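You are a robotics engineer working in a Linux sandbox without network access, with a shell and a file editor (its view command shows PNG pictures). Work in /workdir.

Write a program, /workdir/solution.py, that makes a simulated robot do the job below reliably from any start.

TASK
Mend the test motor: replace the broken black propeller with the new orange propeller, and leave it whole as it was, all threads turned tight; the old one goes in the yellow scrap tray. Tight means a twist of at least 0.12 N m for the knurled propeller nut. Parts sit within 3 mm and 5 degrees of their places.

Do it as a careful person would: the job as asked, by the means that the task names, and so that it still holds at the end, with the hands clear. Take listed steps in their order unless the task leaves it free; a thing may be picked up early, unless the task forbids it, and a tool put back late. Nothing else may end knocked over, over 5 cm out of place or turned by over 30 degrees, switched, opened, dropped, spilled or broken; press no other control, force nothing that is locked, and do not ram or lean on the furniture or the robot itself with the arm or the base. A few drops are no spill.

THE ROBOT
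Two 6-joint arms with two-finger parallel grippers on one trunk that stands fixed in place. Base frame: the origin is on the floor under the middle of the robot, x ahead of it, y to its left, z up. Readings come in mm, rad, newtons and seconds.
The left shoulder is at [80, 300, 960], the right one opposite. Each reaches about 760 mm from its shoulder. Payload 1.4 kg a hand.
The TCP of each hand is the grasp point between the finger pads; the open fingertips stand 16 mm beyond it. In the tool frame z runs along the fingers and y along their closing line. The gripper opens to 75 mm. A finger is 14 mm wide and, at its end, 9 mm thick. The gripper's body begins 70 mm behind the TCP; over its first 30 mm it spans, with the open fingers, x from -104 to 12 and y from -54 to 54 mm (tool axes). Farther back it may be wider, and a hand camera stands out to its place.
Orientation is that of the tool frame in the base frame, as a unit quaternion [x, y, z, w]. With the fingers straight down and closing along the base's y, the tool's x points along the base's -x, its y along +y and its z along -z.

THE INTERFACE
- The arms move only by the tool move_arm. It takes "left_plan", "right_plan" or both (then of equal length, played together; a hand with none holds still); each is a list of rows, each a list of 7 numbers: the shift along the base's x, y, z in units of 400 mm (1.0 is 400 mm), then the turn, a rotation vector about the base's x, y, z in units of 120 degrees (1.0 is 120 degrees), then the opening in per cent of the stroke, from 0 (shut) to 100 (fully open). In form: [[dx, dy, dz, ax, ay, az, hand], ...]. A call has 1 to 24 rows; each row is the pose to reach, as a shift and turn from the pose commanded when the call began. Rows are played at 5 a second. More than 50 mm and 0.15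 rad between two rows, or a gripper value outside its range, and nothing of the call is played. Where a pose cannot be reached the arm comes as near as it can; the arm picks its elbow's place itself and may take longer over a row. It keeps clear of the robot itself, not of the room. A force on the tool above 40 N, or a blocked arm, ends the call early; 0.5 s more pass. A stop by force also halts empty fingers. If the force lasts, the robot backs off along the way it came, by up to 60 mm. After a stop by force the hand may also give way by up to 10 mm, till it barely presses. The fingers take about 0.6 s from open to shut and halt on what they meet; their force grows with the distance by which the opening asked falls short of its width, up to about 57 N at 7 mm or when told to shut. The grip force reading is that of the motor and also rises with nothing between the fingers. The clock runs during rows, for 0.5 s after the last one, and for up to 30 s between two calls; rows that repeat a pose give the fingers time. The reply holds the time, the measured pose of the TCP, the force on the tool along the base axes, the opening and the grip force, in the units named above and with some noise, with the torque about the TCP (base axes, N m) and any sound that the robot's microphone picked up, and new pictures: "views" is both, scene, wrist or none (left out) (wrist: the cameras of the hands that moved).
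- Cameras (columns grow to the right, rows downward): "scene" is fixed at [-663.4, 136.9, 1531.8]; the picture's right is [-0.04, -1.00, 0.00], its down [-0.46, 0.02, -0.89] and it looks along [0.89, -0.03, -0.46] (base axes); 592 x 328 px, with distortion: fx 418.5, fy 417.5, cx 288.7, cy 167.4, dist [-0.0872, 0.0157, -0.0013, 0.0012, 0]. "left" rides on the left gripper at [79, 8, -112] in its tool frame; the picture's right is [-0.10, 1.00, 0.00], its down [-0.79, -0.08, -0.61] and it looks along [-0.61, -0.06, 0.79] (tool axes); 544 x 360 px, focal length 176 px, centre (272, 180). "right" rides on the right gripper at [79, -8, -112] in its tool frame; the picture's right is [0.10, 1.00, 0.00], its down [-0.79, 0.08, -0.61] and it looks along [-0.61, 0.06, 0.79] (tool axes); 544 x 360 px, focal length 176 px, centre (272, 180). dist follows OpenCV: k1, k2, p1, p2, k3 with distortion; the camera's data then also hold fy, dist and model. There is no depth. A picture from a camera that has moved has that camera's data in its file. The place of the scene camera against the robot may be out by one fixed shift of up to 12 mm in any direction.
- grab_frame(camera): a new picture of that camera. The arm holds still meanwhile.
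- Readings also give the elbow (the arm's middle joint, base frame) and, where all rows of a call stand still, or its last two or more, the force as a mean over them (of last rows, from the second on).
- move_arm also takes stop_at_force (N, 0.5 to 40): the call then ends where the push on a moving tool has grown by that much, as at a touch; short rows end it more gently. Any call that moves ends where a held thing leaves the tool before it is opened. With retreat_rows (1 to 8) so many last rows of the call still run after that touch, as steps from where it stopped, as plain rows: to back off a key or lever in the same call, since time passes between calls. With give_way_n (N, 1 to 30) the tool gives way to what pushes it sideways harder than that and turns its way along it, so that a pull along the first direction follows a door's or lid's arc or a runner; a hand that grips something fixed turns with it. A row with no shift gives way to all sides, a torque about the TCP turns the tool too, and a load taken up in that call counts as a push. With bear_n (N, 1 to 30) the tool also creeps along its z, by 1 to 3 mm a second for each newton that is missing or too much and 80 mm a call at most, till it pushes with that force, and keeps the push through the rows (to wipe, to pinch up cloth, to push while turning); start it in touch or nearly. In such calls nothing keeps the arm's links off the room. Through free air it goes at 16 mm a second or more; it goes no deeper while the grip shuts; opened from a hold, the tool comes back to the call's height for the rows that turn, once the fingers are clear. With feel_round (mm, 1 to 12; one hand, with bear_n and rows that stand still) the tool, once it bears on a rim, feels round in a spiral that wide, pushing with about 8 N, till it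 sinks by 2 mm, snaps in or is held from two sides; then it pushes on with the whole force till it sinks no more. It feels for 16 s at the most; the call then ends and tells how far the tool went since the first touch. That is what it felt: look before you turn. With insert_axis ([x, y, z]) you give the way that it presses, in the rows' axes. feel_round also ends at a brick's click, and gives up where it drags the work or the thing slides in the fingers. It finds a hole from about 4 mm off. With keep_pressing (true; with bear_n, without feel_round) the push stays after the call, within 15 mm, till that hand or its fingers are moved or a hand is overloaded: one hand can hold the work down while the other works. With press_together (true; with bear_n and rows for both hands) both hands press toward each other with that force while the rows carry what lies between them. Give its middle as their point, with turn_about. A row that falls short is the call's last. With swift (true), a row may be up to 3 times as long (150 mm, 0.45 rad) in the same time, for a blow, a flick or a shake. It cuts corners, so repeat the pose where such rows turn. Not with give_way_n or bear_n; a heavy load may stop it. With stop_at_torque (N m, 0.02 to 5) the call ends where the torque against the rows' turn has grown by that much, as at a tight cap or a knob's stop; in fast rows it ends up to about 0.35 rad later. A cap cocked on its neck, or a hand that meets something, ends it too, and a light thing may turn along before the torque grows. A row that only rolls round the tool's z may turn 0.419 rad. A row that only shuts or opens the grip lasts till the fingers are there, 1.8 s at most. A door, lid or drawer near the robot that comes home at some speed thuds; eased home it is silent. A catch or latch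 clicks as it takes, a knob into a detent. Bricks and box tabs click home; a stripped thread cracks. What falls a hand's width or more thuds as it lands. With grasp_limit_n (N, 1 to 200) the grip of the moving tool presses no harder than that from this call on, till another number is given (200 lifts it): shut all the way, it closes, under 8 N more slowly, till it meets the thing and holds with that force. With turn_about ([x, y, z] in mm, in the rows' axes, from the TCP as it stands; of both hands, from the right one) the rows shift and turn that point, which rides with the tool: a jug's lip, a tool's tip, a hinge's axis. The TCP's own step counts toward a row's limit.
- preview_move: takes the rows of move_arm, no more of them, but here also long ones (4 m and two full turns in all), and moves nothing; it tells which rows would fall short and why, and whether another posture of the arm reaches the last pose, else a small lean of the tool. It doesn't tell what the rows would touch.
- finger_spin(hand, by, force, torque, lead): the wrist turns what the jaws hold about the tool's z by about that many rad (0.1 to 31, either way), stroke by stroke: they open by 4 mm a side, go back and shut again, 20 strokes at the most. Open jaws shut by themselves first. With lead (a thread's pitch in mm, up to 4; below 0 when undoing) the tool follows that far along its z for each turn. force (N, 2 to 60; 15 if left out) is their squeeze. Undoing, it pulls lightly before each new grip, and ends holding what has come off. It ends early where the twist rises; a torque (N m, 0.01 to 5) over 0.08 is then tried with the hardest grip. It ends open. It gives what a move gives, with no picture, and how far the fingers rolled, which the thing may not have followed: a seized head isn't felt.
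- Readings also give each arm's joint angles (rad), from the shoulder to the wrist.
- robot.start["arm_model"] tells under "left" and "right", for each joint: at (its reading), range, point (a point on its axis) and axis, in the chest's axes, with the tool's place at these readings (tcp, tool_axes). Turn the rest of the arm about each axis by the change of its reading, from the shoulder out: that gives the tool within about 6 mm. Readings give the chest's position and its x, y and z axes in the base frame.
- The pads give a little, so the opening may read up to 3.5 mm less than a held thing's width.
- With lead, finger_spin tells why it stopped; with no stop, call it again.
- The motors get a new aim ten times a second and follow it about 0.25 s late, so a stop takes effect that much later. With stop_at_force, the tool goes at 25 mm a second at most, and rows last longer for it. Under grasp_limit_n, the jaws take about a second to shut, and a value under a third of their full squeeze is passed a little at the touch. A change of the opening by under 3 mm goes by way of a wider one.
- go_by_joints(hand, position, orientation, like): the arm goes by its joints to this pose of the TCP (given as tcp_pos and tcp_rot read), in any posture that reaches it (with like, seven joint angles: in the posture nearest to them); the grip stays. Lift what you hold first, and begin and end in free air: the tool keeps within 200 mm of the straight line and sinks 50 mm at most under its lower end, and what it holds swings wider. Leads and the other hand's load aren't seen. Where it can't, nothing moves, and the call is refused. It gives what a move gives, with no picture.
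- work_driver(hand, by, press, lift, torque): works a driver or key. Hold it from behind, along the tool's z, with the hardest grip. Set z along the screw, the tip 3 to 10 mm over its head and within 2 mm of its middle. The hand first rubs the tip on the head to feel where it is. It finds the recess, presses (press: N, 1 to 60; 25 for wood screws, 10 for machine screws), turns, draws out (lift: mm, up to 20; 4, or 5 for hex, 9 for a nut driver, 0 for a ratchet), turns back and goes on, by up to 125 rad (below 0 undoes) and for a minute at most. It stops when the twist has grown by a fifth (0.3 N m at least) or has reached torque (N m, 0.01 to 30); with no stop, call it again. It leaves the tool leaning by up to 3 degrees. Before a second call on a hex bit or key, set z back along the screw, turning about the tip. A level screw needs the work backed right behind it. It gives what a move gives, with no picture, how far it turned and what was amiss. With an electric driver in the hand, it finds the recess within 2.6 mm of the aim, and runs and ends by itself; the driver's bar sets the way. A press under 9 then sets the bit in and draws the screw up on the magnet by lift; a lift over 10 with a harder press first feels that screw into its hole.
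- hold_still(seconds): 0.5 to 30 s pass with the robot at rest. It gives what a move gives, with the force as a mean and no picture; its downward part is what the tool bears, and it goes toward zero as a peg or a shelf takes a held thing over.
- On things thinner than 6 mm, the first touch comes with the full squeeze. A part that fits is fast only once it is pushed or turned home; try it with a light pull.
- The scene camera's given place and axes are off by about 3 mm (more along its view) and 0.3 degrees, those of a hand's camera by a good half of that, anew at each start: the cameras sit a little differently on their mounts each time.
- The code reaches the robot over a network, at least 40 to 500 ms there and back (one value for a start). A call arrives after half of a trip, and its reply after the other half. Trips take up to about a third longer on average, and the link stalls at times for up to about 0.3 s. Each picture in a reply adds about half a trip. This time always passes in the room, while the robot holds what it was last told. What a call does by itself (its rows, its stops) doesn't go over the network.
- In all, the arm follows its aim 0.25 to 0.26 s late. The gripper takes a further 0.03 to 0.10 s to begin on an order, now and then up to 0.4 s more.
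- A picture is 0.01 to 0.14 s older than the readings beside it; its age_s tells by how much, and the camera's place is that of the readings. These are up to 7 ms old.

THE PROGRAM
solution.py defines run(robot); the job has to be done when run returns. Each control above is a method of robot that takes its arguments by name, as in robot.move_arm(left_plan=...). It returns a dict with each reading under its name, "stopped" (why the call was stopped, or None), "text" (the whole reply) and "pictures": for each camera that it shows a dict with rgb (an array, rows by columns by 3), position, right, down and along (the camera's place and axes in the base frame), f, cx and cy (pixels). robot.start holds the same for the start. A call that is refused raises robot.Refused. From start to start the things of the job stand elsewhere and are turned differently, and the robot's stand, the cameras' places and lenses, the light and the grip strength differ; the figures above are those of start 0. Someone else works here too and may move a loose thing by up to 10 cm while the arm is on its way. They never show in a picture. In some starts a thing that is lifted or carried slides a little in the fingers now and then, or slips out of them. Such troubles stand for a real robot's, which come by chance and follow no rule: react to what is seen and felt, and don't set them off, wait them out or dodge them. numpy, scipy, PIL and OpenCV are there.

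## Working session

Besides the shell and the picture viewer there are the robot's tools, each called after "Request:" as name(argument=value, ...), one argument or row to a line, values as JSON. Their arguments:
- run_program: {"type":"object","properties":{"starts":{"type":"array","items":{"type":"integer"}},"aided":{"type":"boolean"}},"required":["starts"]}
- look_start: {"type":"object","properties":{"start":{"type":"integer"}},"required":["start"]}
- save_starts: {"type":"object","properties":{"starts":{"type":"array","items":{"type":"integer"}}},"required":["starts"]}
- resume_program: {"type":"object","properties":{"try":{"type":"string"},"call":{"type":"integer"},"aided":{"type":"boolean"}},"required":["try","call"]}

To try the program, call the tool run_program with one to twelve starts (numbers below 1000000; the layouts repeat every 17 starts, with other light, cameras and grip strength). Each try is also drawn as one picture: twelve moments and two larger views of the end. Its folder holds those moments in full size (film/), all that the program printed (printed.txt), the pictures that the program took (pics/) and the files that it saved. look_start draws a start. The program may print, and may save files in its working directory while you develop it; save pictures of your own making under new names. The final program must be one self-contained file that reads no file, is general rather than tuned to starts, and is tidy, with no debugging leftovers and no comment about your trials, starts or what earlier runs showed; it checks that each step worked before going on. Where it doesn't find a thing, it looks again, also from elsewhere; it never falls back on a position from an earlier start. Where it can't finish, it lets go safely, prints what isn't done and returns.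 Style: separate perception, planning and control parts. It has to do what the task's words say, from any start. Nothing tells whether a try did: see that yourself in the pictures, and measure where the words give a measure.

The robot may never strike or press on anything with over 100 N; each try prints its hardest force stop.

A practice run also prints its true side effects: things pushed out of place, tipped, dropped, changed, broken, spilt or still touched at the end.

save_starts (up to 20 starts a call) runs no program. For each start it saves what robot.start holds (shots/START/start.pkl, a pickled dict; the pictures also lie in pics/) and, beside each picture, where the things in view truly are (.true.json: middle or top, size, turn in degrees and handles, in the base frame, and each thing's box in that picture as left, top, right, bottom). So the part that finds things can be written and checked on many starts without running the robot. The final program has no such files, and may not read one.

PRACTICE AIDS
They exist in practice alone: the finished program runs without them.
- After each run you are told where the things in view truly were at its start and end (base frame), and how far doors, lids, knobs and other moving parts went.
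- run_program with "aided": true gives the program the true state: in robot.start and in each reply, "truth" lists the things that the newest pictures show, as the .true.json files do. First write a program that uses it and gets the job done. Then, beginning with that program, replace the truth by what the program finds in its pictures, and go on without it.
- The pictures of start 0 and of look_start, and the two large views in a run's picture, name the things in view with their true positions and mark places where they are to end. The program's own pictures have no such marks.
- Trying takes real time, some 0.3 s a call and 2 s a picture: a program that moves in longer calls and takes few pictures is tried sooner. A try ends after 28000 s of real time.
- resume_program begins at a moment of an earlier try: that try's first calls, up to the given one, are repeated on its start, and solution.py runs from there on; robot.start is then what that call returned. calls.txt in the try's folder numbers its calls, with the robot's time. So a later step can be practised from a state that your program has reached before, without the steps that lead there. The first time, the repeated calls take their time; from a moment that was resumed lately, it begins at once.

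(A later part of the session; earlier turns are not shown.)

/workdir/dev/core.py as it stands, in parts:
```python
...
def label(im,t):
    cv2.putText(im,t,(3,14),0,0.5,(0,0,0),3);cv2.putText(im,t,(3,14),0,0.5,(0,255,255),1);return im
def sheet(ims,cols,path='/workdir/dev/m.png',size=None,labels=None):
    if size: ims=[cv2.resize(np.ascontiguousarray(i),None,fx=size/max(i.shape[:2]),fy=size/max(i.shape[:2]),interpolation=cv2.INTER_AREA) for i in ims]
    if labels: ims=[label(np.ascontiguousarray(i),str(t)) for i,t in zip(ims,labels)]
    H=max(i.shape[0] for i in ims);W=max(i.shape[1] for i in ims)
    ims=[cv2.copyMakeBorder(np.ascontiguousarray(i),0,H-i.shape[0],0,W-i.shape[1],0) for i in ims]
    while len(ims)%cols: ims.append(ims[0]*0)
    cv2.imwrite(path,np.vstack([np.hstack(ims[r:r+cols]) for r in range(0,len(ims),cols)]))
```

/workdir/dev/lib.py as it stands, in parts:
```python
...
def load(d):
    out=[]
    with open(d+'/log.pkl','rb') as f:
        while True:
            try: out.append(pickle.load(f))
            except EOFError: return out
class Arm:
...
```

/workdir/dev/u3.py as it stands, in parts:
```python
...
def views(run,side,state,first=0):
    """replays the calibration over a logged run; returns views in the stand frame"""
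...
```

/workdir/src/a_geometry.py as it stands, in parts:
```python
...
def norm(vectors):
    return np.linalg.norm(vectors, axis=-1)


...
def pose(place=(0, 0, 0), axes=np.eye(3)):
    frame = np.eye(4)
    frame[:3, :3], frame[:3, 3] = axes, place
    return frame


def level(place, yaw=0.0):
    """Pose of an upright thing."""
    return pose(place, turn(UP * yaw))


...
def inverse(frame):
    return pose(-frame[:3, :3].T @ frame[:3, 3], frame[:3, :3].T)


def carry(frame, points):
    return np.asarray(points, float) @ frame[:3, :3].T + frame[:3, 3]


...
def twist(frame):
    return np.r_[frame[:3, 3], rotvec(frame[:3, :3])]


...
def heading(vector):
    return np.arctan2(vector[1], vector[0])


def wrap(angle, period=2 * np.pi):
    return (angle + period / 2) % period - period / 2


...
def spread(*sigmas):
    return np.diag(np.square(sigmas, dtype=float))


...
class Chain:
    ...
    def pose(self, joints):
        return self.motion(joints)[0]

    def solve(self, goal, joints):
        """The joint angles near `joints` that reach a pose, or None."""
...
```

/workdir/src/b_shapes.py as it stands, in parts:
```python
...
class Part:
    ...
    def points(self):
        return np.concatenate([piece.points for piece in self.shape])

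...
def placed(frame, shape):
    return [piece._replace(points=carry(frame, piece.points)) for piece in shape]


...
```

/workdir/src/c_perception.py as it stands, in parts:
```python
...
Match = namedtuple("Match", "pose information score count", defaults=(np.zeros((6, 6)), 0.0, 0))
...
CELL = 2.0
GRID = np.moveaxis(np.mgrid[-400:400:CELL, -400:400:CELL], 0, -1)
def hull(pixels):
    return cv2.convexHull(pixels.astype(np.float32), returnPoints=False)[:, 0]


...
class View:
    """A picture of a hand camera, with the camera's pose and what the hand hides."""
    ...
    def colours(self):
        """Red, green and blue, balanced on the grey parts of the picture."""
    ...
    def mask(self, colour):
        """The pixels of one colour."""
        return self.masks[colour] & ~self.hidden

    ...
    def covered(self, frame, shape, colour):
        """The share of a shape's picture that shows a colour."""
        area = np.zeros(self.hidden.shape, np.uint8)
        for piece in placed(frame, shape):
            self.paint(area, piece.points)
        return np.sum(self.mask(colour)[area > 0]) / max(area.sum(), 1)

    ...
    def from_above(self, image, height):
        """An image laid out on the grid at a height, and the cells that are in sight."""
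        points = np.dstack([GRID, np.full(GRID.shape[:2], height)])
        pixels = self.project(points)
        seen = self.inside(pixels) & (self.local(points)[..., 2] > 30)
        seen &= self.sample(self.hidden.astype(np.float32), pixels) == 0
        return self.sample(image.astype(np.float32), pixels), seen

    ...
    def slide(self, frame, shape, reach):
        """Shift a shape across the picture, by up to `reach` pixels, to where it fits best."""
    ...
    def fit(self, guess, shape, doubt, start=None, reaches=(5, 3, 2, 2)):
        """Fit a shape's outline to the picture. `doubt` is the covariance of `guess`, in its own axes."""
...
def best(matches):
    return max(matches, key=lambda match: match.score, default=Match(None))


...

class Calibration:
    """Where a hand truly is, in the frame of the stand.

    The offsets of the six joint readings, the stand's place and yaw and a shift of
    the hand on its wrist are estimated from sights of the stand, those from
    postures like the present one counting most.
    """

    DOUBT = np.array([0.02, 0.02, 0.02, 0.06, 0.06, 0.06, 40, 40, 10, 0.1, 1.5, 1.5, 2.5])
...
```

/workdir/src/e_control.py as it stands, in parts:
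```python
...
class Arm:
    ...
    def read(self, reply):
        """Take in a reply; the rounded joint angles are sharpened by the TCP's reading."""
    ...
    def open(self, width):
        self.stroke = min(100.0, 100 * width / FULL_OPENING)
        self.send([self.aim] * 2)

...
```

Request:
run_program(
  starts=[17,18,20,22,23,24,26,28,29,30,31,32],
  aided=true,
)

```text
start 17: the program ran to its end; ended at 34 s after 15 calls; force stops 0; side effects: none; picture: runs/024_start17/film.png
truly, at the start (base frame, mm): orange propeller middle [584.0, 179.0, 771.0], turned -38.0 degrees; red nose cone middle [396.0, 170.0, 871.0], turned -45.0 degrees; broken black propeller middle [389.0, 176.0, 843.0], turned -45.0 degrees; scrap tray top [283.0, 354.0, 744.0], turned -45.0 degrees; yellow scrap tray middle [283.0, 354.0, 755.0], turned -45.0 degrees; propeller leaflet middle [584.0, 440.0, 873.0], turned -48.0 degrees; propeller holder middle [584.0, 179.0, 759.0], turned -38.0 degrees; plywood deck middle [668.0, -138.0, 781.0], turned -45.0 degrees; blue radio battery middle [767.0, -286.0, 752.0], turned -40.0 degrees; yellow servo middle [668.0, 46.0, 763.0], turned -48.0 degrees; white servo horn middle [732.0, 103.0, 757.0], turned -45.0 degrees; grey receiver middle [817.0, -237.0, 752.0], turned -49.0 degrees
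truly, at the end (base frame, mm): orange propeller middle [584.0, 179.0, 771.0], turned -38.0 degrees; red nose cone middle [396.0, 170.0, 871.0], turned -45.0 degrees; broken black propeller middle [389.0, 176.0, 843.0], turned -45.0 degrees; scrap tray top [283.0, 354.0, 744.0], turned -45.0 degrees; propeller holder middle [584.0, 179.0, 759.0], turned -38.0 degrees; yellow scrap tray middle [283.0, 354.0, 755.0], turned -45.0 degrees; propeller leaflet middle [584.0, 440.0, 873.0], turned -48.0 degrees; yellow servo middle [668.0, 46.0, 763.0], turned -48.0 degrees; plywood deck middle [668.0, -138.0, 781.0], turned -45.0 degrees; white servo horn middle [732.0, 103.0, 757.0], turned -45.0 degrees; green servo middle [711.0, 4.0, 763.0], turned -43.0 degrees; blue radio battery middle [767.0, -286.0, 752.0], turned -40.0 degrees; white servo horn middle [771.0, 64.0, 757.0], turned -45.0 degrees; horn holder middle [771.0, 64.0, 748.0], turned -45.0 degrees; red servo middle [753.0, -39.0, 763.0], turned -41.0 degrees

start 18: the program ran to its end; ended at 36 s after 15 calls; force stops 0; side effects: none; picture: runs/024_start18/film.png
truly, at the start (base frame, mm): orange propeller middle [588.0, -147.0, 771.0], turned -104.0 degrees; red nose cone middle [450.0, -60.0, 871.0], turned -90.0 degrees; broken black propeller middle [450.0, -50.0, 843.0], turned -90.0 degrees; scrap tray top [500.0, 150.0, 744.0], turned -90.0 degrees; yellow servo middle [555.0, -340.0, 763.0], turned -93.0 degrees; plywood deck middle [425.0, -470.0, 781.0], turned -90.0 degrees; green servo middle [555.0, -400.0, 763.0], turned -88.0 degrees; yellow scrap tray middle [500.0, 150.0, 755.0], turned -90.0 degrees; red servo middle [555.0, -460.0, 763.0], turned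 -86.0 degrees; white servo horn middle [640.0, -345.0, 757.0], turned -90.0 degrees; propeller holder middle [588.0, -147.0, 759.0], turned -104.0 degrees; white servo horn middle [640.0, -400.0, 757.0], turned -90.0 degrees; horn holder middle [640.0, -400.0, 748.0], turned -90.0 degrees; black clamp strap middle [595.0, -560.0, 747.0], turned -87.0 degrees; blue radio battery middle [390.0, -645.0, 752.0], turned -85.0 degrees; grey receiver middle [460.0, -645.0, 752.0], turned -94.0 degrees
truly, at the end (base frame, mm): orange propeller middle [588.0, -147.0, 771.0], turned -104.0 degrees; red nose cone middle [450.0, -60.0, 871.0], turned -90.0 degrees; broken black propeller middle [450.0, -50.0, 843.0], turned -90.0 degrees; scrap tray top [500.0, 150.0, 744.0], turned -90.0 degrees; propeller holder middle [588.0, -147.0, 759.0], turned -104.0 degrees; yellow scrap tray middle [500.0, 150.0, 755.0], turned -90.0 degrees; propeller leaflet middle [758.0, -12.0, 873.0], turned -88.0 degrees; yellow servo middle [555.0, -340.0, 763.0], turned -93.0 degrees; white servo horn middle [640.0, -345.0, 757.0], turned -90.0 degrees; green servo middle [555.0, -400.0, 763.0], turned -88.0 degrees; white servo horn middle [640.0, -400.0, 757.0], turned -90.0 degrees; horn holder middle [640.0, -400.0, 748.0], turned -90.0 degrees; red servo middle [555.0, -460.0, 763.0], turned -86.0 degrees; plywood deck middle [425.0, -470.0, 781.0], turned -90.0 degrees

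start 20: the program ran to its end; ended at 37 s after 15 calls; force stops 0; side effects: none; picture: runs/024_start20/film.png
truly, at the start (base frame, mm): orange propeller middle [584.0, -156.0, 771.0], turned -68.0 degrees; red nose cone middle [450.0, -160.0, 871.0], turned -90.0 degrees; broken black propeller middle [450.0, -150.0, 843.0], turned -90.0 degrees; scrap tray top [500.0, 50.0, 744.0], turned -90.0 degrees; propeller holder middle [584.0, -156.0, 759.0], turned -68.0 degrees; green servo middle [555.0, -500.0, 763.0], turned -88.0 degrees; plywood deck middle [425.0, -570.0, 781.0], turned -90.0 degrees; yellow scrap tray middle [500.0, 50.0, 755.0], turned -90.0 degrees; red servo middle [555.0, -560.0, 763.0], turned -86.0 degrees; horn holder middle [640.0, -500.0, 748.0], turned -90.0 degrees; white servo horn middle [640.0, -555.0, 757.0], turned -90.0 degrees; propeller leaflet middle [777.0, -97.0, 873.0], turned -88.0 degrees; black clamp strap middle [595.0, -660.0, 747.0], turned -87.0 degrees
truly, at the end (base frame, mm): orange propeller middle [584.0, -156.0, 771.0], turned -68.0 degrees; red nose cone middle [450.0, -160.0, 871.0], turned -90.0 degrees; broken black propeller middle [450.0, -150.0, 843.0], turned -90.0 degrees; scrap tray top [500.0, 50.0, 744.0], turned -90.0 degrees; propeller holder middle [584.0, -156.0, 759.0], turned -68.0 degrees; yellow scrap tray middle [500.0, 50.0, 755.0], turned -90.0 degrees; propeller leaflet middle [777.0, -97.0, 873.0], turned -88.0 degrees; yellow servo middle [555.0, -440.0, 763.0], turned -93.0 degrees; white servo horn middle [640.0, -445.0, 757.0], turned -90.0 degrees; green servo middle [555.0, -500.0, 763.0], turned -88.0 degrees; white servo horn middle [640.0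, -500.0, 757.0], turned -90.0 degrees; horn holder middle [640.0, -500.0, 748.0], turned -90.0 degrees; red servo middle [555.0, -560.0, 763.0], turned -86.0 degrees; plywood deck middle [425.0, -570.0, 781.0], turned -90.0 degrees

start 22: the program ran to its end; ended at 35 s after 15 calls; force stops 0; side effects: none; picture: runs/024_start22/film.png
truly, at the start (base frame, mm): orange propeller middle [602.0, -167.0, 771.0], turned -74.0 degrees; red nose cone middle [450.0, -110.0, 871.0], turned -90.0 degrees; broken black propeller middle [450.0, -100.0, 843.0], turned -90.0 degrees; scrap tray top [500.0, 100.0, 744.0], turned -90.0 degrees; yellow servo middle [555.0, -390.0, 763.0], turned -93.0 degrees; green servo middle [555.0, -450.0, 763.0], turned -88.0 degrees; plywood deck middle [425.0, -520.0, 781.0], turned -90.0 degrees; yellow scrap tray middle [500.0, 100.0, 755.0], turned -90.0 degrees; propeller holder middle [602.0, -167.0, 759.0], turned -74.0 degrees; red servo middle [555.0, -510.0, 763.0], turned -86.0 degrees; horn holder middle [640.0, -450.0, 748.0], turned -90.0 degrees; black clamp strap middle [595.0, -610.0, 747.0], turned -87.0 degrees; blue radio battery middle [390.0, -695.0, 752.0], turned -85.0 degrees; grey receiver middle [460.0, -695.0, 752.0], turned -94.0 degrees; radio deck leaflet middle [784.0, -520.0, 873.0], turned -90.0 degrees; propeller leaflet middle [773.0, -57.0, 873.0], turned -87.0 degrees
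truly, at the end (base frame, mm): orange propeller middle [602.0, -167.0, 771.0], turned -74.0 degrees; red nose cone middle [450.0, -110.0, 871.0], turned -90.0 degrees; broken black propeller middle [450.0, -100.0, 843.0], turned -90.0 degrees; scrap tray top [500.0, 100.0, 744.0], turned -90.0 degrees; propeller holder middle [602.0, -167.0, 759.0], turned -74.0 degrees; yellow scrap tray middle [500.0, 100.0, 755.0], turned -90.0 degrees; propeller leaflet middle [773.0, -57.0, 873.0], turned -87.0 degrees; yellow servo middle [555.0, -390.0, 763.0], turned -93.0 degrees; white servo horn middle [640.0, -395.0, 757.0], turned -90.0 degrees; green servo middle [555.0, -450.0, 763.0], turned -88.0 degrees; white servo horn middle [640.0, -450.0, 757.0], turned -90.0 degrees; horn holder middle [640.0, -450.0, 748.0], turned -90.0 degrees; red servo middle [555.0, -510.0, 763.0], turned -86.0 degrees; plywood deck middle [425.0, -520.0, 781.0], turned -90.0 degrees

start 23: the program ran to its end; ended at 34 s after 15 calls; force stops 0; side effects: none; picture: runs/024_start23/film.png
truly, at the start (base frame, mm): orange propeller middle [465.0, 208.0, 771.0], turned -78.0 degrees; red nose cone middle [361.0, 205.0, 871.0], turned -45.0 degrees; broken black propeller middle [354.0, 212.0, 843.0], turned -45.0 degrees; scrap tray top [247.0, 389.0, 744.0], turned -45.0 degrees; propeller holder middle [465.0, 208.0, 759.0], turned -78.0 degrees; propeller leaflet middle [535.0, 461.0, 873.0], turned -45.0 degrees; yellow scrap tray middle [247.0, 389.0, 755.0], turned -45.0 degrees; plywood deck middle [633.0, -103.0, 781.0], turned -45.0 degrees; yellow servo middle [633.0, 81.0, 763.0], turned -48.0 degrees; white servo horn middle [696.0,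 138.0, 757.0], turned -45.0 degrees; blue radio battery middle [732.0, -251.0, 752.0], turned -40.0 degrees; green servo middle [675.0, 39.0, 763.0], turned -43.0 degrees; white servo horn middle [735.0, 99.0, 757.0], turned -45.0 degrees; horn holder middle [735.0, 99.0, 748.0], turned -45.0 degrees; grey receiver middle [781.0, -202.0, 752.0], turned -49.0 degrees
truly, at the end (base frame, mm): orange propeller middle [465.0, 208.0, 771.0], turned -78.0 degrees; red nose cone middle [361.0, 205.0, 871.0], turned -45.0 degrees; broken black propeller middle [354.0, 212.0, 843.0], turned -45.0 degrees; scrap tray top [247.0, 389.0, 744.0], turned -45.0 degrees; propeller holder middle [465.0, 208.0, 759.0], turned -78.0 degrees; yellow scrap tray middle [247.0, 389.0, 755.0], turned -45.0 degrees; propeller leaflet middle [535.0, 461.0, 873.0], turned -45.0 degrees; yellow servo middle [633.0, 81.0, 763.0], turned -48.0 degrees; plywood deck middle [633.0, -103.0, 781.0], turned -45.0 degrees; white servo horn middle [696.0, 138.0, 757.0], turned -45.0 degrees; blue radio battery middle [732.0, -251.0, 752.0], turned -40.0 degrees; green servo middle [675.0, 39.0, 763.0], turned -43.0 degrees; white servo horn middle [735.0, 99.0, 757.0], turned -45.0 degrees; horn holder middle [735.0, 99.0, 748.0], turned -45.0 degrees; grey receiver middle [781.0, -202.0, 752.0], turned -49.0 degrees; red servo middle [718.0, -4.0, 763.0], turned -41.0 degrees

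start 24: the program ran to its end; ended at 34 s after 15 calls; force stops 0; side effects: none; picture: runs/024_start24/film.png
truly, at the start (base frame, mm): orange propeller middle [483.0, -231.0, 771.0], turned -99.0 degrees; red nose cone middle [400.0, -110.0, 871.0], turned -90.0 degrees; broken black propeller middle [400.0, -100.0, 843.0], turned -90.0 degrees; scrap tray top [450.0, 100.0, 744.0], turned -90.0 degrees; propeller holder middle [483.0, -231.0, 759.0], turned -99.0 degrees; yellow servo middle [505.0, -390.0, 763.0], turned -93.0 degrees; green servo middle [505.0, -450.0, 763.0], turned -88.0 degrees; white servo horn middle [590.0, -395.0, 757.0], turned -90.0 degrees; yellow scrap tray middle [450.0, 100.0, 755.0], turned -90.0 degrees; plywood deck middle [375.0, -520.0, 781.0], turned -90.0 degrees; red servo middle [505.0, -510.0, 763.0], turned -86.0 degrees; horn holder middle [590.0, -450.0, 748.0], turned -90.0 degrees; white servo horn middle [590.0, -505.0, 757.0], turned -90.0 degrees; black clamp strap middle [545.0, -610.0, 747.0], turned -87.0 degrees; propeller leaflet middle [709.0, -52.0, 873.0], turned -88.0 degrees; radio deck leaflet middle [734.0, -520.0, 873.0], turned -90.0 degrees
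truly, at the end (base frame, mm): orange propeller middle [483.0, -231.0, 771.0], turned -99.0 degrees; red nose cone middle [400.0, -110.0, 871.0], turned -90.0 degrees; broken black propeller middle [400.0, -100.0, 843.0], turned -90.0 degrees; scrap tray top [450.0, 100.0, 744.0], turned -90.0 degrees; propeller holder middle [483.0, -231.0, 759.0], turned -99.0 degrees; yellow scrap tray middle [450.0, 100.0, 755.0], turned -90.0 degrees; propeller leaflet middle [709.0, -52.0, 873.0], turned -88.0 degrees; yellow servo middle [505.0, -390.0, 763.0], turned -93.0 degrees; white servo horn middle [590.0, -395.0, 757.0], turned -90.0 degrees; green servo middle [505.0, -450.0, 763.0], turned -88.0 degrees; white servo horn middle [590.0, -450.0, 757.0], turned -90.0 degrees; horn holder middle [590.0, -450.0, 748.0], turned -90.0 degrees; red servo middle [505.0, -510.0, 763.0], turned -86.0 degrees; plywood deck middle [375.0, -520.0, 781.0], turned -90.0 degrees

start 26: the program ran to its end; ended at 38 s after 15 calls; force stops 0; side effects: none; picture: runs/024_start26/film.png
truly, at the start (base frame, mm): orange propeller middle [553.0, -89.0, 771.0], turned -112.0 degrees; red nose cone middle [400.0, 40.0, 871.0], turned -90.0 degrees; broken black propeller middle [400.0, 50.0, 843.0], turned -90.0 degrees; scrap tray top [450.0, 250.0, 744.0], turned -90.0 degrees; plywood deck middle [375.0, -370.0, 781.0], turned -90.0 degrees; yellow scrap tray middle [450.0, 250.0, 755.0], turned -90.0 degrees; green servo middle [505.0, -300.0, 763.0], turned -88.0 degrees; yellow servo middle [505.0, -240.0, 763.0], turned -93.0 degrees; red servo middle [505.0, -360.0, 763.0], turned -86.0 degrees; white servo horn middle [590.0, -300.0, 757.0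], turned -90.0 degrees; white servo horn middle [590.0, -245.0, 757.0], turned -90.0 degrees; white servo horn middle [590.0, -355.0, 757.0], turned -90.0 degrees; horn holder middle [590.0, -300.0, 748.0], turned -90.0 degrees; black clamp strap middle [545.0, -460.0, 747.0], turned -87.0 degrees; grey receiver middle [410.0, -545.0, 752.0], turned -94.0 degrees; blue radio battery middle [340.0, -545.0, 752.0], turned -85.0 degrees
truly, at the end (base frame, mm): orange propeller middle [553.0, -89.0, 771.0], turned -112.0 degrees; red nose cone middle [400.0, 40.0, 871.0], turned -90.0 degrees; broken black propeller middle [400.0, 50.0, 843.0], turned -90.0 degrees; scrap tray top [450.0, 250.0, 744.0], turned -90.0 degrees; plywood deck middle [375.0, -370.0, 781.0], turned -90.0 degrees; green servo middle [505.0, -300.0, 763.0], turned -88.0 degrees; red servo middle [505.0, -360.0, 763.0], turned -86.0 degrees; yellow servo middle [505.0, -240.0, 763.0], turned -93.0 degrees; white servo horn middle [590.0, -300.0, 757.0], turned -90.0 degrees; propeller holder middle [553.0, -89.0, 759.0], turned -112.0 degrees; white servo horn middle [590.0, -355.0, 757.0], turned -90.0 degrees; white servo horn middle [590.0, -245.0, 757.0], turned -90.0 degrees; horn holder middle [590.0, -300.0, 748.0], turned -90.0 degrees; yellow scrap tray middle [450.0, 250.0, 755.0], turned -90.0 degrees; black clamp strap middle [545.0, -460.0, 747.0], turned -87.0 degrees; grey receiver middle [410.0, -545.0, 752.0], turned -94.0 degrees

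start 28: the program ran to its end; ended at 38 s after 15 calls; force stops 0; side effects: none; picture: runs/024_start28/film.png
truly, at the start (base frame, mm): orange propeller middle [609.0, -56.0, 771.0], turned -107.0 degrees; red nose cone middle [450.0, -60.0, 871.0], turned -90.0 degrees; broken black propeller middle [450.0, -50.0, 843.0], turned -90.0 degrees; scrap tray top [500.0, 150.0, 744.0], turned -90.0 degrees; yellow servo middle [555.0, -340.0, 763.0], turned -93.0 degrees; plywood deck middle [425.0, -470.0, 781.0], turned -90.0 degrees; green servo middle [555.0, -400.0, 763.0], turned -88.0 degrees; yellow scrap tray middle [500.0, 150.0, 755.0], turned -90.0 degrees; red servo middle [555.0, -460.0, 763.0], turned -86.0 degrees; white servo horn middle [640.0, -345.0, 757.0], turned -90.0 degrees; horn holder middle [640.0, -400.0, 748.0], turned -90.0 degrees; black clamp strap middle [595.0, -560.0, 747.0], turned -87.0 degrees; propeller holder middle [609.0, -56.0, 759.0], turned -107.0 degrees; blue radio battery middle [390.0, -645.0, 752.0], turned -85.0 degrees; grey receiver middle [460.0, -645.0, 752.0], turned -94.0 degrees; radio deck leaflet middle [784.0, -470.0, 873.0], turned -90.0 degrees
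truly, at the end (base frame, mm): orange propeller middle [609.0, -56.0, 771.0], turned -107.0 degrees; red nose cone middle [450.0, -60.0, 871.0], turned -90.0 degrees; broken black propeller middle [450.0, -50.0, 843.0], turned -90.0 degrees; scrap tray top [500.0, 150.0, 744.0], turned -90.0 degrees; propeller holder middle [609.0, -56.0, 759.0], turned -107.0 degrees; yellow scrap tray middle [500.0, 150.0, 755.0], turned -90.0 degrees; propeller leaflet middle [764.0, 13.0, 873.0], turned -90.0 degrees; yellow servo middle [555.0, -340.0, 763.0], turned -93.0 degrees; white servo horn middle [640.0, -345.0, 757.0], turned -90.0 degrees; green servo middle [555.0, -400.0, 763.0], turned -88.0 degrees; horn holder middle [640.0, -400.0, 748.0], turned -90.0 degrees; red servo middle [555.0, -460.0, 763.0], turned -86.0 degrees; plywood deck middle [425.0, -470.0, 781.0], turned -90.0 degrees

start 29: the program ran to its end; ended at 39 s after 15 calls; force stops 0; side effects: none; picture: runs/024_start29/film.png
truly, at the start (base frame, mm): orange propeller middle [491.0, 88.0, 771.0], turned -19.0 degrees; red nose cone middle [361.0, 134.0, 871.0], turned -45.0 degrees; broken black propeller middle [354.0, 141.0, 843.0], turned -45.0 degrees; scrap tray top [247.0, 318.0, 744.0], turned -45.0 degrees; propeller leaflet middle [536.0, 402.0, 873.0], turned -43.0 degrees; yellow scrap tray middle [247.0, 318.0, 755.0], turned -45.0 degrees; propeller holder middle [491.0, 88.0, 759.0], turned -19.0 degrees; plywood deck middle [633.0, -173.0, 781.0], turned -45.0 degrees; blue radio battery middle [732.0, -322.0, 752.0], turned -40.0 degrees; yellow servo middle [633.0, 11.0, 763.0], turned -48.0 degrees; white servo horn middle [696.0, 67.0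, 757.0], turned -45.0 degrees; grey receiver middle [781.0, -272.0, 752.0], turned -49.0 degrees; green servo middle [675.0, -32.0, 763.0], turned -43.0 degrees; red servo middle [718.0, -74.0, 763.0], turned -41.0 degrees
truly, at the end (base frame, mm): orange propeller middle [491.0, 88.0, 771.0], turned -19.0 degrees; red nose cone middle [361.0, 134.0, 871.0], turned -45.0 degrees; broken black propeller middle [354.0, 141.0, 843.0], turned -45.0 degrees; scrap tray top [247.0, 318.0, 744.0], turned -45.0 degrees; propeller holder middle [491.0, 88.0, 759.0], turned -19.0 degrees; yellow scrap tray middle [247.0, 318.0, 755.0], turned -45.0 degrees; plywood deck middle [633.0, -173.0, 781.0], turned -45.0 degrees; propeller leaflet middle [536.0, 402.0, 873.0], turned -43.0 degrees; yellow servo middle [633.0, 11.0, 763.0], turned -48.0 degrees; white servo horn middle [696.0, 67.0, 757.0], turned -45.0 degrees; blue radio battery middle [732.0, -322.0, 752.0], turned -40.0 degrees; green servo middle [675.0, -32.0, 763.0], turned -43.0 degrees; white servo horn middle [735.0, 28.0, 757.0], turned -45.0 degrees; grey receiver middle [781.0, -272.0, 752.0], turned -49.0 degrees; horn holder middle [735.0, 28.0, 748.0], turned -45.0 degrees; red servo middle [718.0, -74.0, 763.0], turned -41.0 degrees

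start 30: the program ran to its end; ended at 39 s after 15 calls; force stops 0; side effects: none; picture: runs/024_start30/film.png
truly, at the start (base frame, mm): orange propeller middle [479.0, -183.0, 771.0], turned -81.0 degrees; red nose cone middle [450.0, -60.0, 871.0], turned -90.0 degrees; broken black propeller middle [450.0, -50.0, 843.0], turned -90.0 degrees; scrap tray top [500.0, 150.0, 744.0], turned -90.0 degrees; propeller holder middle [479.0, -183.0, 759.0], turned -81.0 degrees; yellow servo middle [555.0, -340.0, 763.0], turned -93.0 degrees; plywood deck middle [425.0, -470.0, 781.0], turned -90.0 degrees; green servo middle [555.0, -400.0, 763.0], turned -88.0 degrees; yellow scrap tray middle [500.0, 150.0, 755.0], turned -90.0 degrees; red servo middle [555.0, -460.0, 763.0], turned -86.0 degrees; white servo horn middle [640.0, -345.0, 757.0], turned -90.0 degrees; white servo horn middle [640.0, -400.0, 757.0], turned -90.0 degrees; horn holder middle [640.0, -400.0, 748.0], turned -90.0 degrees; white servo horn middle [640.0, -455.0, 757.0], turned -90.0 degrees; black clamp strap middle [595.0, -560.0, 747.0], turned -87.0 degrees; blue radio battery middle [390.0, -645.0, 752.0], turned -85.0 degrees
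truly, at the end (base frame, mm): orange propeller middle [479.0, -183.0, 771.0], turned -81.0 degrees; red nose cone middle [450.0, -60.0, 871.0], turned -90.0 degrees; broken black propeller middle [450.0, -50.0, 843.0], turned -90.0 degrees; scrap tray top [500.0, 150.0, 744.0], turned -90.0 degrees; propeller holder middle [479.0, -183.0, 759.0], turned -81.0 degrees; yellow scrap tray middle [500.0, 150.0, 755.0], turned -90.0 degrees; propeller leaflet middle [771.0, -23.0, 873.0], turned -91.0 degrees; yellow servo middle [555.0, -340.0, 763.0], turned -93.0 degrees; white servo horn middle [640.0, -345.0, 757.0], turned -90.0 degrees; green servo middle [555.0, -400.0, 763.0], turned -88.0 degrees; horn holder middle [640.0, -400.0, 748.0], turned -90.0 degrees; red servo middle [555.0, -460.0, 763.0], turned -86.0 degrees; plywood deck middle [425.0, -470.0, 781.0], turned -90.0 degrees

start 31: the program ran to its end; ended at 35 s after 15 calls; force stops 0; side effects: none; picture: runs/024_start31/film.png
truly, at the start (base frame, mm): orange propeller middle [634.0, -79.0, 771.0], turned -85.0 degrees; red nose cone middle [450.0, -60.0, 871.0], turned -90.0 degrees; broken black propeller middle [450.0, -50.0, 843.0], turned -90.0 degrees; scrap tray top [500.0, 150.0, 744.0], turned -90.0 degrees; yellow servo middle [555.0, -340.0, 763.0], turned -93.0 degrees; plywood deck middle [425.0, -470.0, 781.0], turned -90.0 degrees; green servo middle [555.0, -400.0, 763.0], turned -88.0 degrees; yellow scrap tray middle [500.0, 150.0, 755.0], turned -90.0 degrees; red servo middle [555.0, -460.0, 763.0], turned -86.0 degrees; white servo horn middle [640.0, -345.0, 757.0], turned -90.0 degrees; white servo horn middle [640.0, -400.0, 757.0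], turned -90.0 degrees; horn holder middle [640.0, -400.0, 748.0], turned -90.0 degrees; white servo horn middle [640.0, -455.0, 757.0], turned -90.0 degrees; propeller holder middle [634.0, -79.0, 759.0], turned -85.0 degrees; black clamp strap middle [595.0, -560.0, 747.0], turned -87.0 degrees; blue radio battery middle [390.0, -645.0, 752.0], turned -85.0 degrees
truly, at the end (base frame, mm): orange propeller middle [634.0, -79.0, 771.0], turned -85.0 degrees; red nose cone middle [450.0, -60.0, 871.0], turned -90.0 degrees; broken black propeller middle [450.0, -50.0, 843.0], turned -90.0 degrees; scrap tray top [500.0, 150.0, 744.0], turned -90.0 degrees; propeller holder middle [634.0, -79.0, 759.0], turned -85.0 degrees; yellow scrap tray middle [500.0, 150.0, 755.0], turned -90.0 degrees; yellow servo middle [555.0, -340.0, 763.0], turned -93.0 degrees; propeller leaflet middle [783.0, 22.0, 873.0], turned -89.0 degrees; white servo horn middle [640.0, -345.0, 757.0], turned -90.0 degrees; green servo middle [555.0, -400.0, 763.0], turned -88.0 degrees; white servo horn middle [640.0, -400.0, 757.0], turned -90.0 degrees; horn holder middle [640.0, -400.0, 748.0], turned -90.0 degrees; red servo middle [555.0, -460.0, 763.0], turned -86.0 degrees; plywood deck middle [425.0, -470.0, 781.0], turned -90.0 degrees

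start 32: the program ran to its end; ended at 35 s after 15 calls; force stops 0; side effects: none; picture: runs/024_start32/film.png
truly, at the start (base frame, mm): orange propeller middle [439.0, -284.0, 771.0], turned -93.0 degrees; red nose cone middle [400.0, -160.0, 871.0], turned -90.0 degrees; broken black propeller middle [400.0, -150.0, 843.0], turned -90.0 degrees; scrap tray top [450.0, 50.0, 744.0], turned -90.0 degrees; propeller holder middle [439.0, -284.0, 759.0], turned -93.0 degrees; yellow servo middle [505.0, -440.0, 763.0], turned -93.0 degrees; green servo middle [505.0, -500.0, 763.0], turned -88.0 degrees; yellow scrap tray middle [450.0, 50.0, 755.0], turned -90.0 degrees; plywood deck middle [375.0, -570.0, 781.0], turned -90.0 degrees; red servo middle [505.0, -560.0, 763.0], turned -86.0 degrees; horn holder middle [590.0, -500.0, 748.0], turned -90.0 degrees; white servo horn middle [590.0, -555.0, 757.0], turned -90.0 degrees; propeller leaflet middle [707.0, -92.0, 873.0], turned -90.0 degrees; black clamp strap middle [545.0, -660.0, 747.0], turned -87.0 degrees; radio deck leaflet middle [734.0, -570.0, 873.0], turned -90.0 degrees
truly, at the end (base frame, mm): orange propeller middle [439.0, -284.0, 771.0], turned -93.0 degrees; red nose cone middle [400.0, -160.0, 871.0], turned -90.0 degrees; broken black propeller middle [400.0, -150.0, 843.0], turned -90.0 degrees; scrap tray top [450.0, 50.0, 744.0], turned -90.0 degrees; propeller holder middle [439.0, -284.0, 759.0], turned -93.0 degrees; yellow scrap tray middle [450.0, 50.0, 755.0], turned -90.0 degrees; propeller leaflet middle [707.0, -92.0, 873.0], turned -90.0 degrees; yellow servo middle [505.0, -440.0, 763.0], turned -93.0 degrees; white servo horn middle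 [590.0, -445.0, 757.0], turned -90.0 degrees; green servo middle [505.0, -500.0, 763.0], turned -88.0 degrees; white servo horn middle [590.0, -500.0, 757.0], turned -90.0 degrees; horn holder middle [590.0, -500.0, 748.0], turned -90.0 degrees; plywood deck middle [375.0, -570.0, 781.0], turned -90.0 degrees
```

```bash
cd /workdir; python3 - <<'E'
p='/workdir/src/c_perception.py';s=open(p).read()
s=s.replace('''class Calibration:''','''def recognise(view, part, guess, doubt, reach=12):
    """Fit a part where it is expected. The score is 0 unless its colour is there too."""
    match = best([view.fit(guess, part.shape, doubt),
                  view.fit(guess, part.shape, doubt, view.slide(guess, part.shape, reach), (8, 5, 3, 2, 2))])
    if match.count < 12 or view.covered(match.pose, part.shape, part.colour) < 0.3:
        return Match(guess)
    return match


def footprint(frame, shape, cells):
    """How far each cell of a square grid round the origin lies from under a shape."""
    outside = np.ones((cells, cells), np.uint8)
    for piece in placed(frame, shape):
        corners = piece.points[:, 1::-1] / CELL + cells // 2
        cv2.fillConvexPoly(outside, np.round(corners[hull(corners)]).astype(np.int32), 0)
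    return CELL * cv2.distanceTransform(outside, cv2.DIST_L2, 5)


def likely_places(views, part, rest):
    """Where the views together show most of a part's colour in its outline, as it lies at `rest`."""
    layers = [view.from_above(view.mask(part.colour), carry(rest, part.middle)[2]) for view in views]
    share = sum(colour * seen for colour, seen in layers) / (0.5 + sum(seen for _, seen in layers))
    yaws = np.arange(0, max(part.period, 0.01), np.radians(5))
    answers = []
    for yaw in yaws:
        away = footprint(level(0, yaw) @ rest, part.shape, 2 * int(norm(part.points).max() / CELL) + 15)
        under, around = away == 0, (away > 4) & (away < 13)
        answers.append(cv2.filter2D(share, -1, under / under.sum() - 0.7 * around / around.sum()))
    answer = np.max(answers, axis=0)
    for _ in range(4):
        cell = np.unravel_index(answer.argmax(), answer.shape)
        if answer[cell] > 0.12:
            yield level([*GRID[cell], 0], yaws[np.argmax([layer[cell] for layer in answers])]) @ rest
        answer[norm(GRID - GRID[cell]) < 25] = 0


def confirm(views, part, guess):
    """Refine a guess over several views. The score is that of the second best of them."""
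    doubt, play = spread(8, 8, 4, 0.03, 0.03, 0.08), spread(1.5, 1.5, 1, 0.01, 0.01, 0.01)
    scores = []
    for view in 2 * views:
        match = recognise(view, part, guess, doubt + play, reach=6)
        if match.score > 0.5:
            step = twist(inverse(guess) @ match.pose)
            if step @ np.linalg.solve(doubt + play, step) < 25:
                guess, doubt = match.pose, np.linalg.inv(np.linalg.inv(doubt + play) + match.information)
            else:
                match = Match(guess)
        scores.append(match.score)
    return Match(guess, score=sorted([0.0] + scores[len(views):])[-2])


def search(views, part, rests):
    """Look for a part anywhere on the table, lying in one of the ways given."""
    return best([confirm(views, part, guess) for rest in rests for guess in likely_places(views, part, rest)])


def bare_table(views):
    """The cells in which some view shows smooth table top, of the same grey as round the stand."""
    ring = (norm(GRID) > 85) & (norm(GRID) < 130)
    bare = np.zeros(GRID.shape[:2], bool)
    for view in views:
        image = np.log(cv2.GaussianBlur(view.colours.transpose(1, 2, 0).copy(), (0, 0), 1) + 20)
        rough = cv2.morphologyEx(image, cv2.MORPH_GRADIENT, np.ones((3, 3))).max(2)
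        layers, seen = view.from_above(np.dstack([image, rough]), 0.0)
        if (ring & seen).sum() > 500:
            shade = layers[..., :3] - np.median(layers[ring & seen, :3], axis=0)
            bare |= seen & (layers[..., 3] < 0.06) & (np.ptp(shade, axis=2) < 0.1) & (np.abs(shade[..., 1]) < 0.4)
    bare = cv2.medianBlur(bare.astype(np.uint8), 5) & (footprint(np.eye(4), STAND, len(GRID)) > 0)
    _, patches = cv2.connectedComponents(cv2.morphologyEx(bare, cv2.MORPH_OPEN, np.ones((3, 3))), connectivity=4)
    return (patches > 0) & np.isin(patches, patches[ring])


class Calibration:''')
open(p,'w').write(s)
E
cat > dev/w1.py <<'E'
from core import *
import time
def loadviews(run):
    D=pickle.load(open(run+'/views.pkl','rb'));V=[]
    for rgb,f,c,h,cam,q in D['views']:
        v=View(dict(rgb=rgb,f=f,cx=c[0]+.5,cy=c[1]+.5),cam);v.hidden=h;v.joints=q;V.append(v)
    a=Arm.__new__(Arm);a.__dict__.update(D['arm']);return a,V
def truths(run):
    L=load(run);T={}
    for n,kw,r in L:
        for t in r.get('truth') or []: T[t['name']]=t
    c=T['red nose cone'];S=inverse(level([*c['centre'][:2],740],np.radians(T['broken black propeller']['yaw']+90)))
    return {k:S@level(t['centre'],np.radians(t['yaw'])) for k,t in T.items() if 'centre' in t}
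if __name__=='__main__':
  ims=[]
  for run in sorted(glob.glob('../runs/024_*')):
    a,V=loadviews(run);T=truths(run);t0=time.time();o=run[-7:]
    for part,name,rests in((NEW,'orange propeller',[level(UP*26),level(0)]),(TRAY,'yellow scrap tray',[level(0)])):
        m=search(V,part,rests)
        if m.pose is None: o+=' NONE';continue
        e=carry(m.pose,part.middle)-T[name][:3,3];o+=' | %.2f %s %.1f'%(m.score,e.round(1),np.degrees(wrap(heading(m.pose[:,0])-heading(T[name][:,0])+(np.pi/2 if part is TRAY else 0),np.pi)))
        o+=str(np.array([recognise(v,part,m.pose,spread(2,2,2,.01,.01,.02)).score for v in V]))
    print(o,'%.1fs'%(time.time()-t0))
    b=bare_table(V);L=[v.from_above(v.rgb,0) for v in V];im=sum(l*s[...,None] for l,s in L)/np.maximum(sum(s for l,s in L),1)[...,None]
    im=np.ascontiguousarray(im[...,::-1].astype(np.uint8));cs,_=cv2.findContours(b.astype(np.uint8),cv2.RETR_LIST,cv2.CHAIN_APPROX_NONE);cv2.drawContours(im,cs,-1,(0,255,0),1)
    ims.append(label(np.ascontiguousarray(im[::-1,::-1][50:330]),run[-7:]))
  sheet(ims,4)
E
cd dev; python3 w1.py
```

```text
start17 | 1.00 [ 0.6 -0.4  1.3] -0.4[1.   0.99 1.   1.  ] | 0.99 [ 0.5 -2.   1.8] 0.2[0.   0.99 1.   0.88] 6.8s
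start18 | 1.00 [ 1.6 -0.3  0.1] -0.5[1. 1. 1. 1.] | 0.97 [ 0.1  0.3 -0.1] 0.4[0.88 0.99 0.93 0.97] 6.3s
start20 | 1.00 [ 1.  -0.2  0.2] 0.3[1.   1.   0.99 1.  ] | 0.97 [ 0.5 -0.5  0.6] -0.2[0.88 0.99 0.94 0.97] 5.7s
start22 | 1.00 [ 1.8  0.3 -1.3] -0.8[0.96 1.   0.94 1.  ] | 0.96 [-0.1  0.4  0.4] 0.3[0.93 0.99 0.94 0.94] 6.1s
start23 | 0.99 [ 0.2 -0.7  1.1] -0.6[0.94 1.   0.95 0.98] | 0.92 [ 1.1 -2.5  1.9] -0.0[0.   0.92 0.83 0.94] 7.0s
start24 | 0.97 [ 0.9  0.1 -0. ] -1.5[0.96 0.96 1.   0.94] | 0.96 [0.1 1.1 0.8] 0.3[0.89 1.   0.95 0.96] 6.3s
start26 | 0.99 [-0.5 -0.7  2.5] -0.4[0.   0.99 0.99 0.99] | 0.98 [-1.3 -1.4  2.5] -0.2[1.   0.   0.94 0.99] 5.5s
start28 | 1.00 [ 1.  -0.2  0.7] 0.4[0.98 1.   0.99 1.  ] | 0.96 [0.2 1.1 0.1] 0.4[0.85 0.99 0.93 0.96] 6.4s
start29 | 0.78 [ 2.2 -5.7 -4.9] 0.3[0.73 0.91 0.64 0.78] | 0.79 [ 1.  -1.5  1.9] 0.3[0.   0.79 0.93 0.  ] 7.1s
start30 | 0.99 [ 1.9 -2.2 -3.5] -0.8[1.   0.   0.99 0.85] | 0.98 [ 0.6 -0.9  0.7] 0.7[0.9  0.99 0.95 0.98] 9.4s
start31 | 0.98 [0.3 0.3 1.2] -0.2[0.91 0.98 0.99 0.99] | 0.96 [-0.1  1.4  0.1] 0.5[0.86 0.99 0.93 0.97] 9.9s
start32 | 0.88 [ 0.6 -0.2  0.5] -0.5[0.72 0.53 1.   0.88] | 0.97 [0.8 0.  1.2] -0.3[0.9  0.99 0.95 0.98] 8.9s
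```

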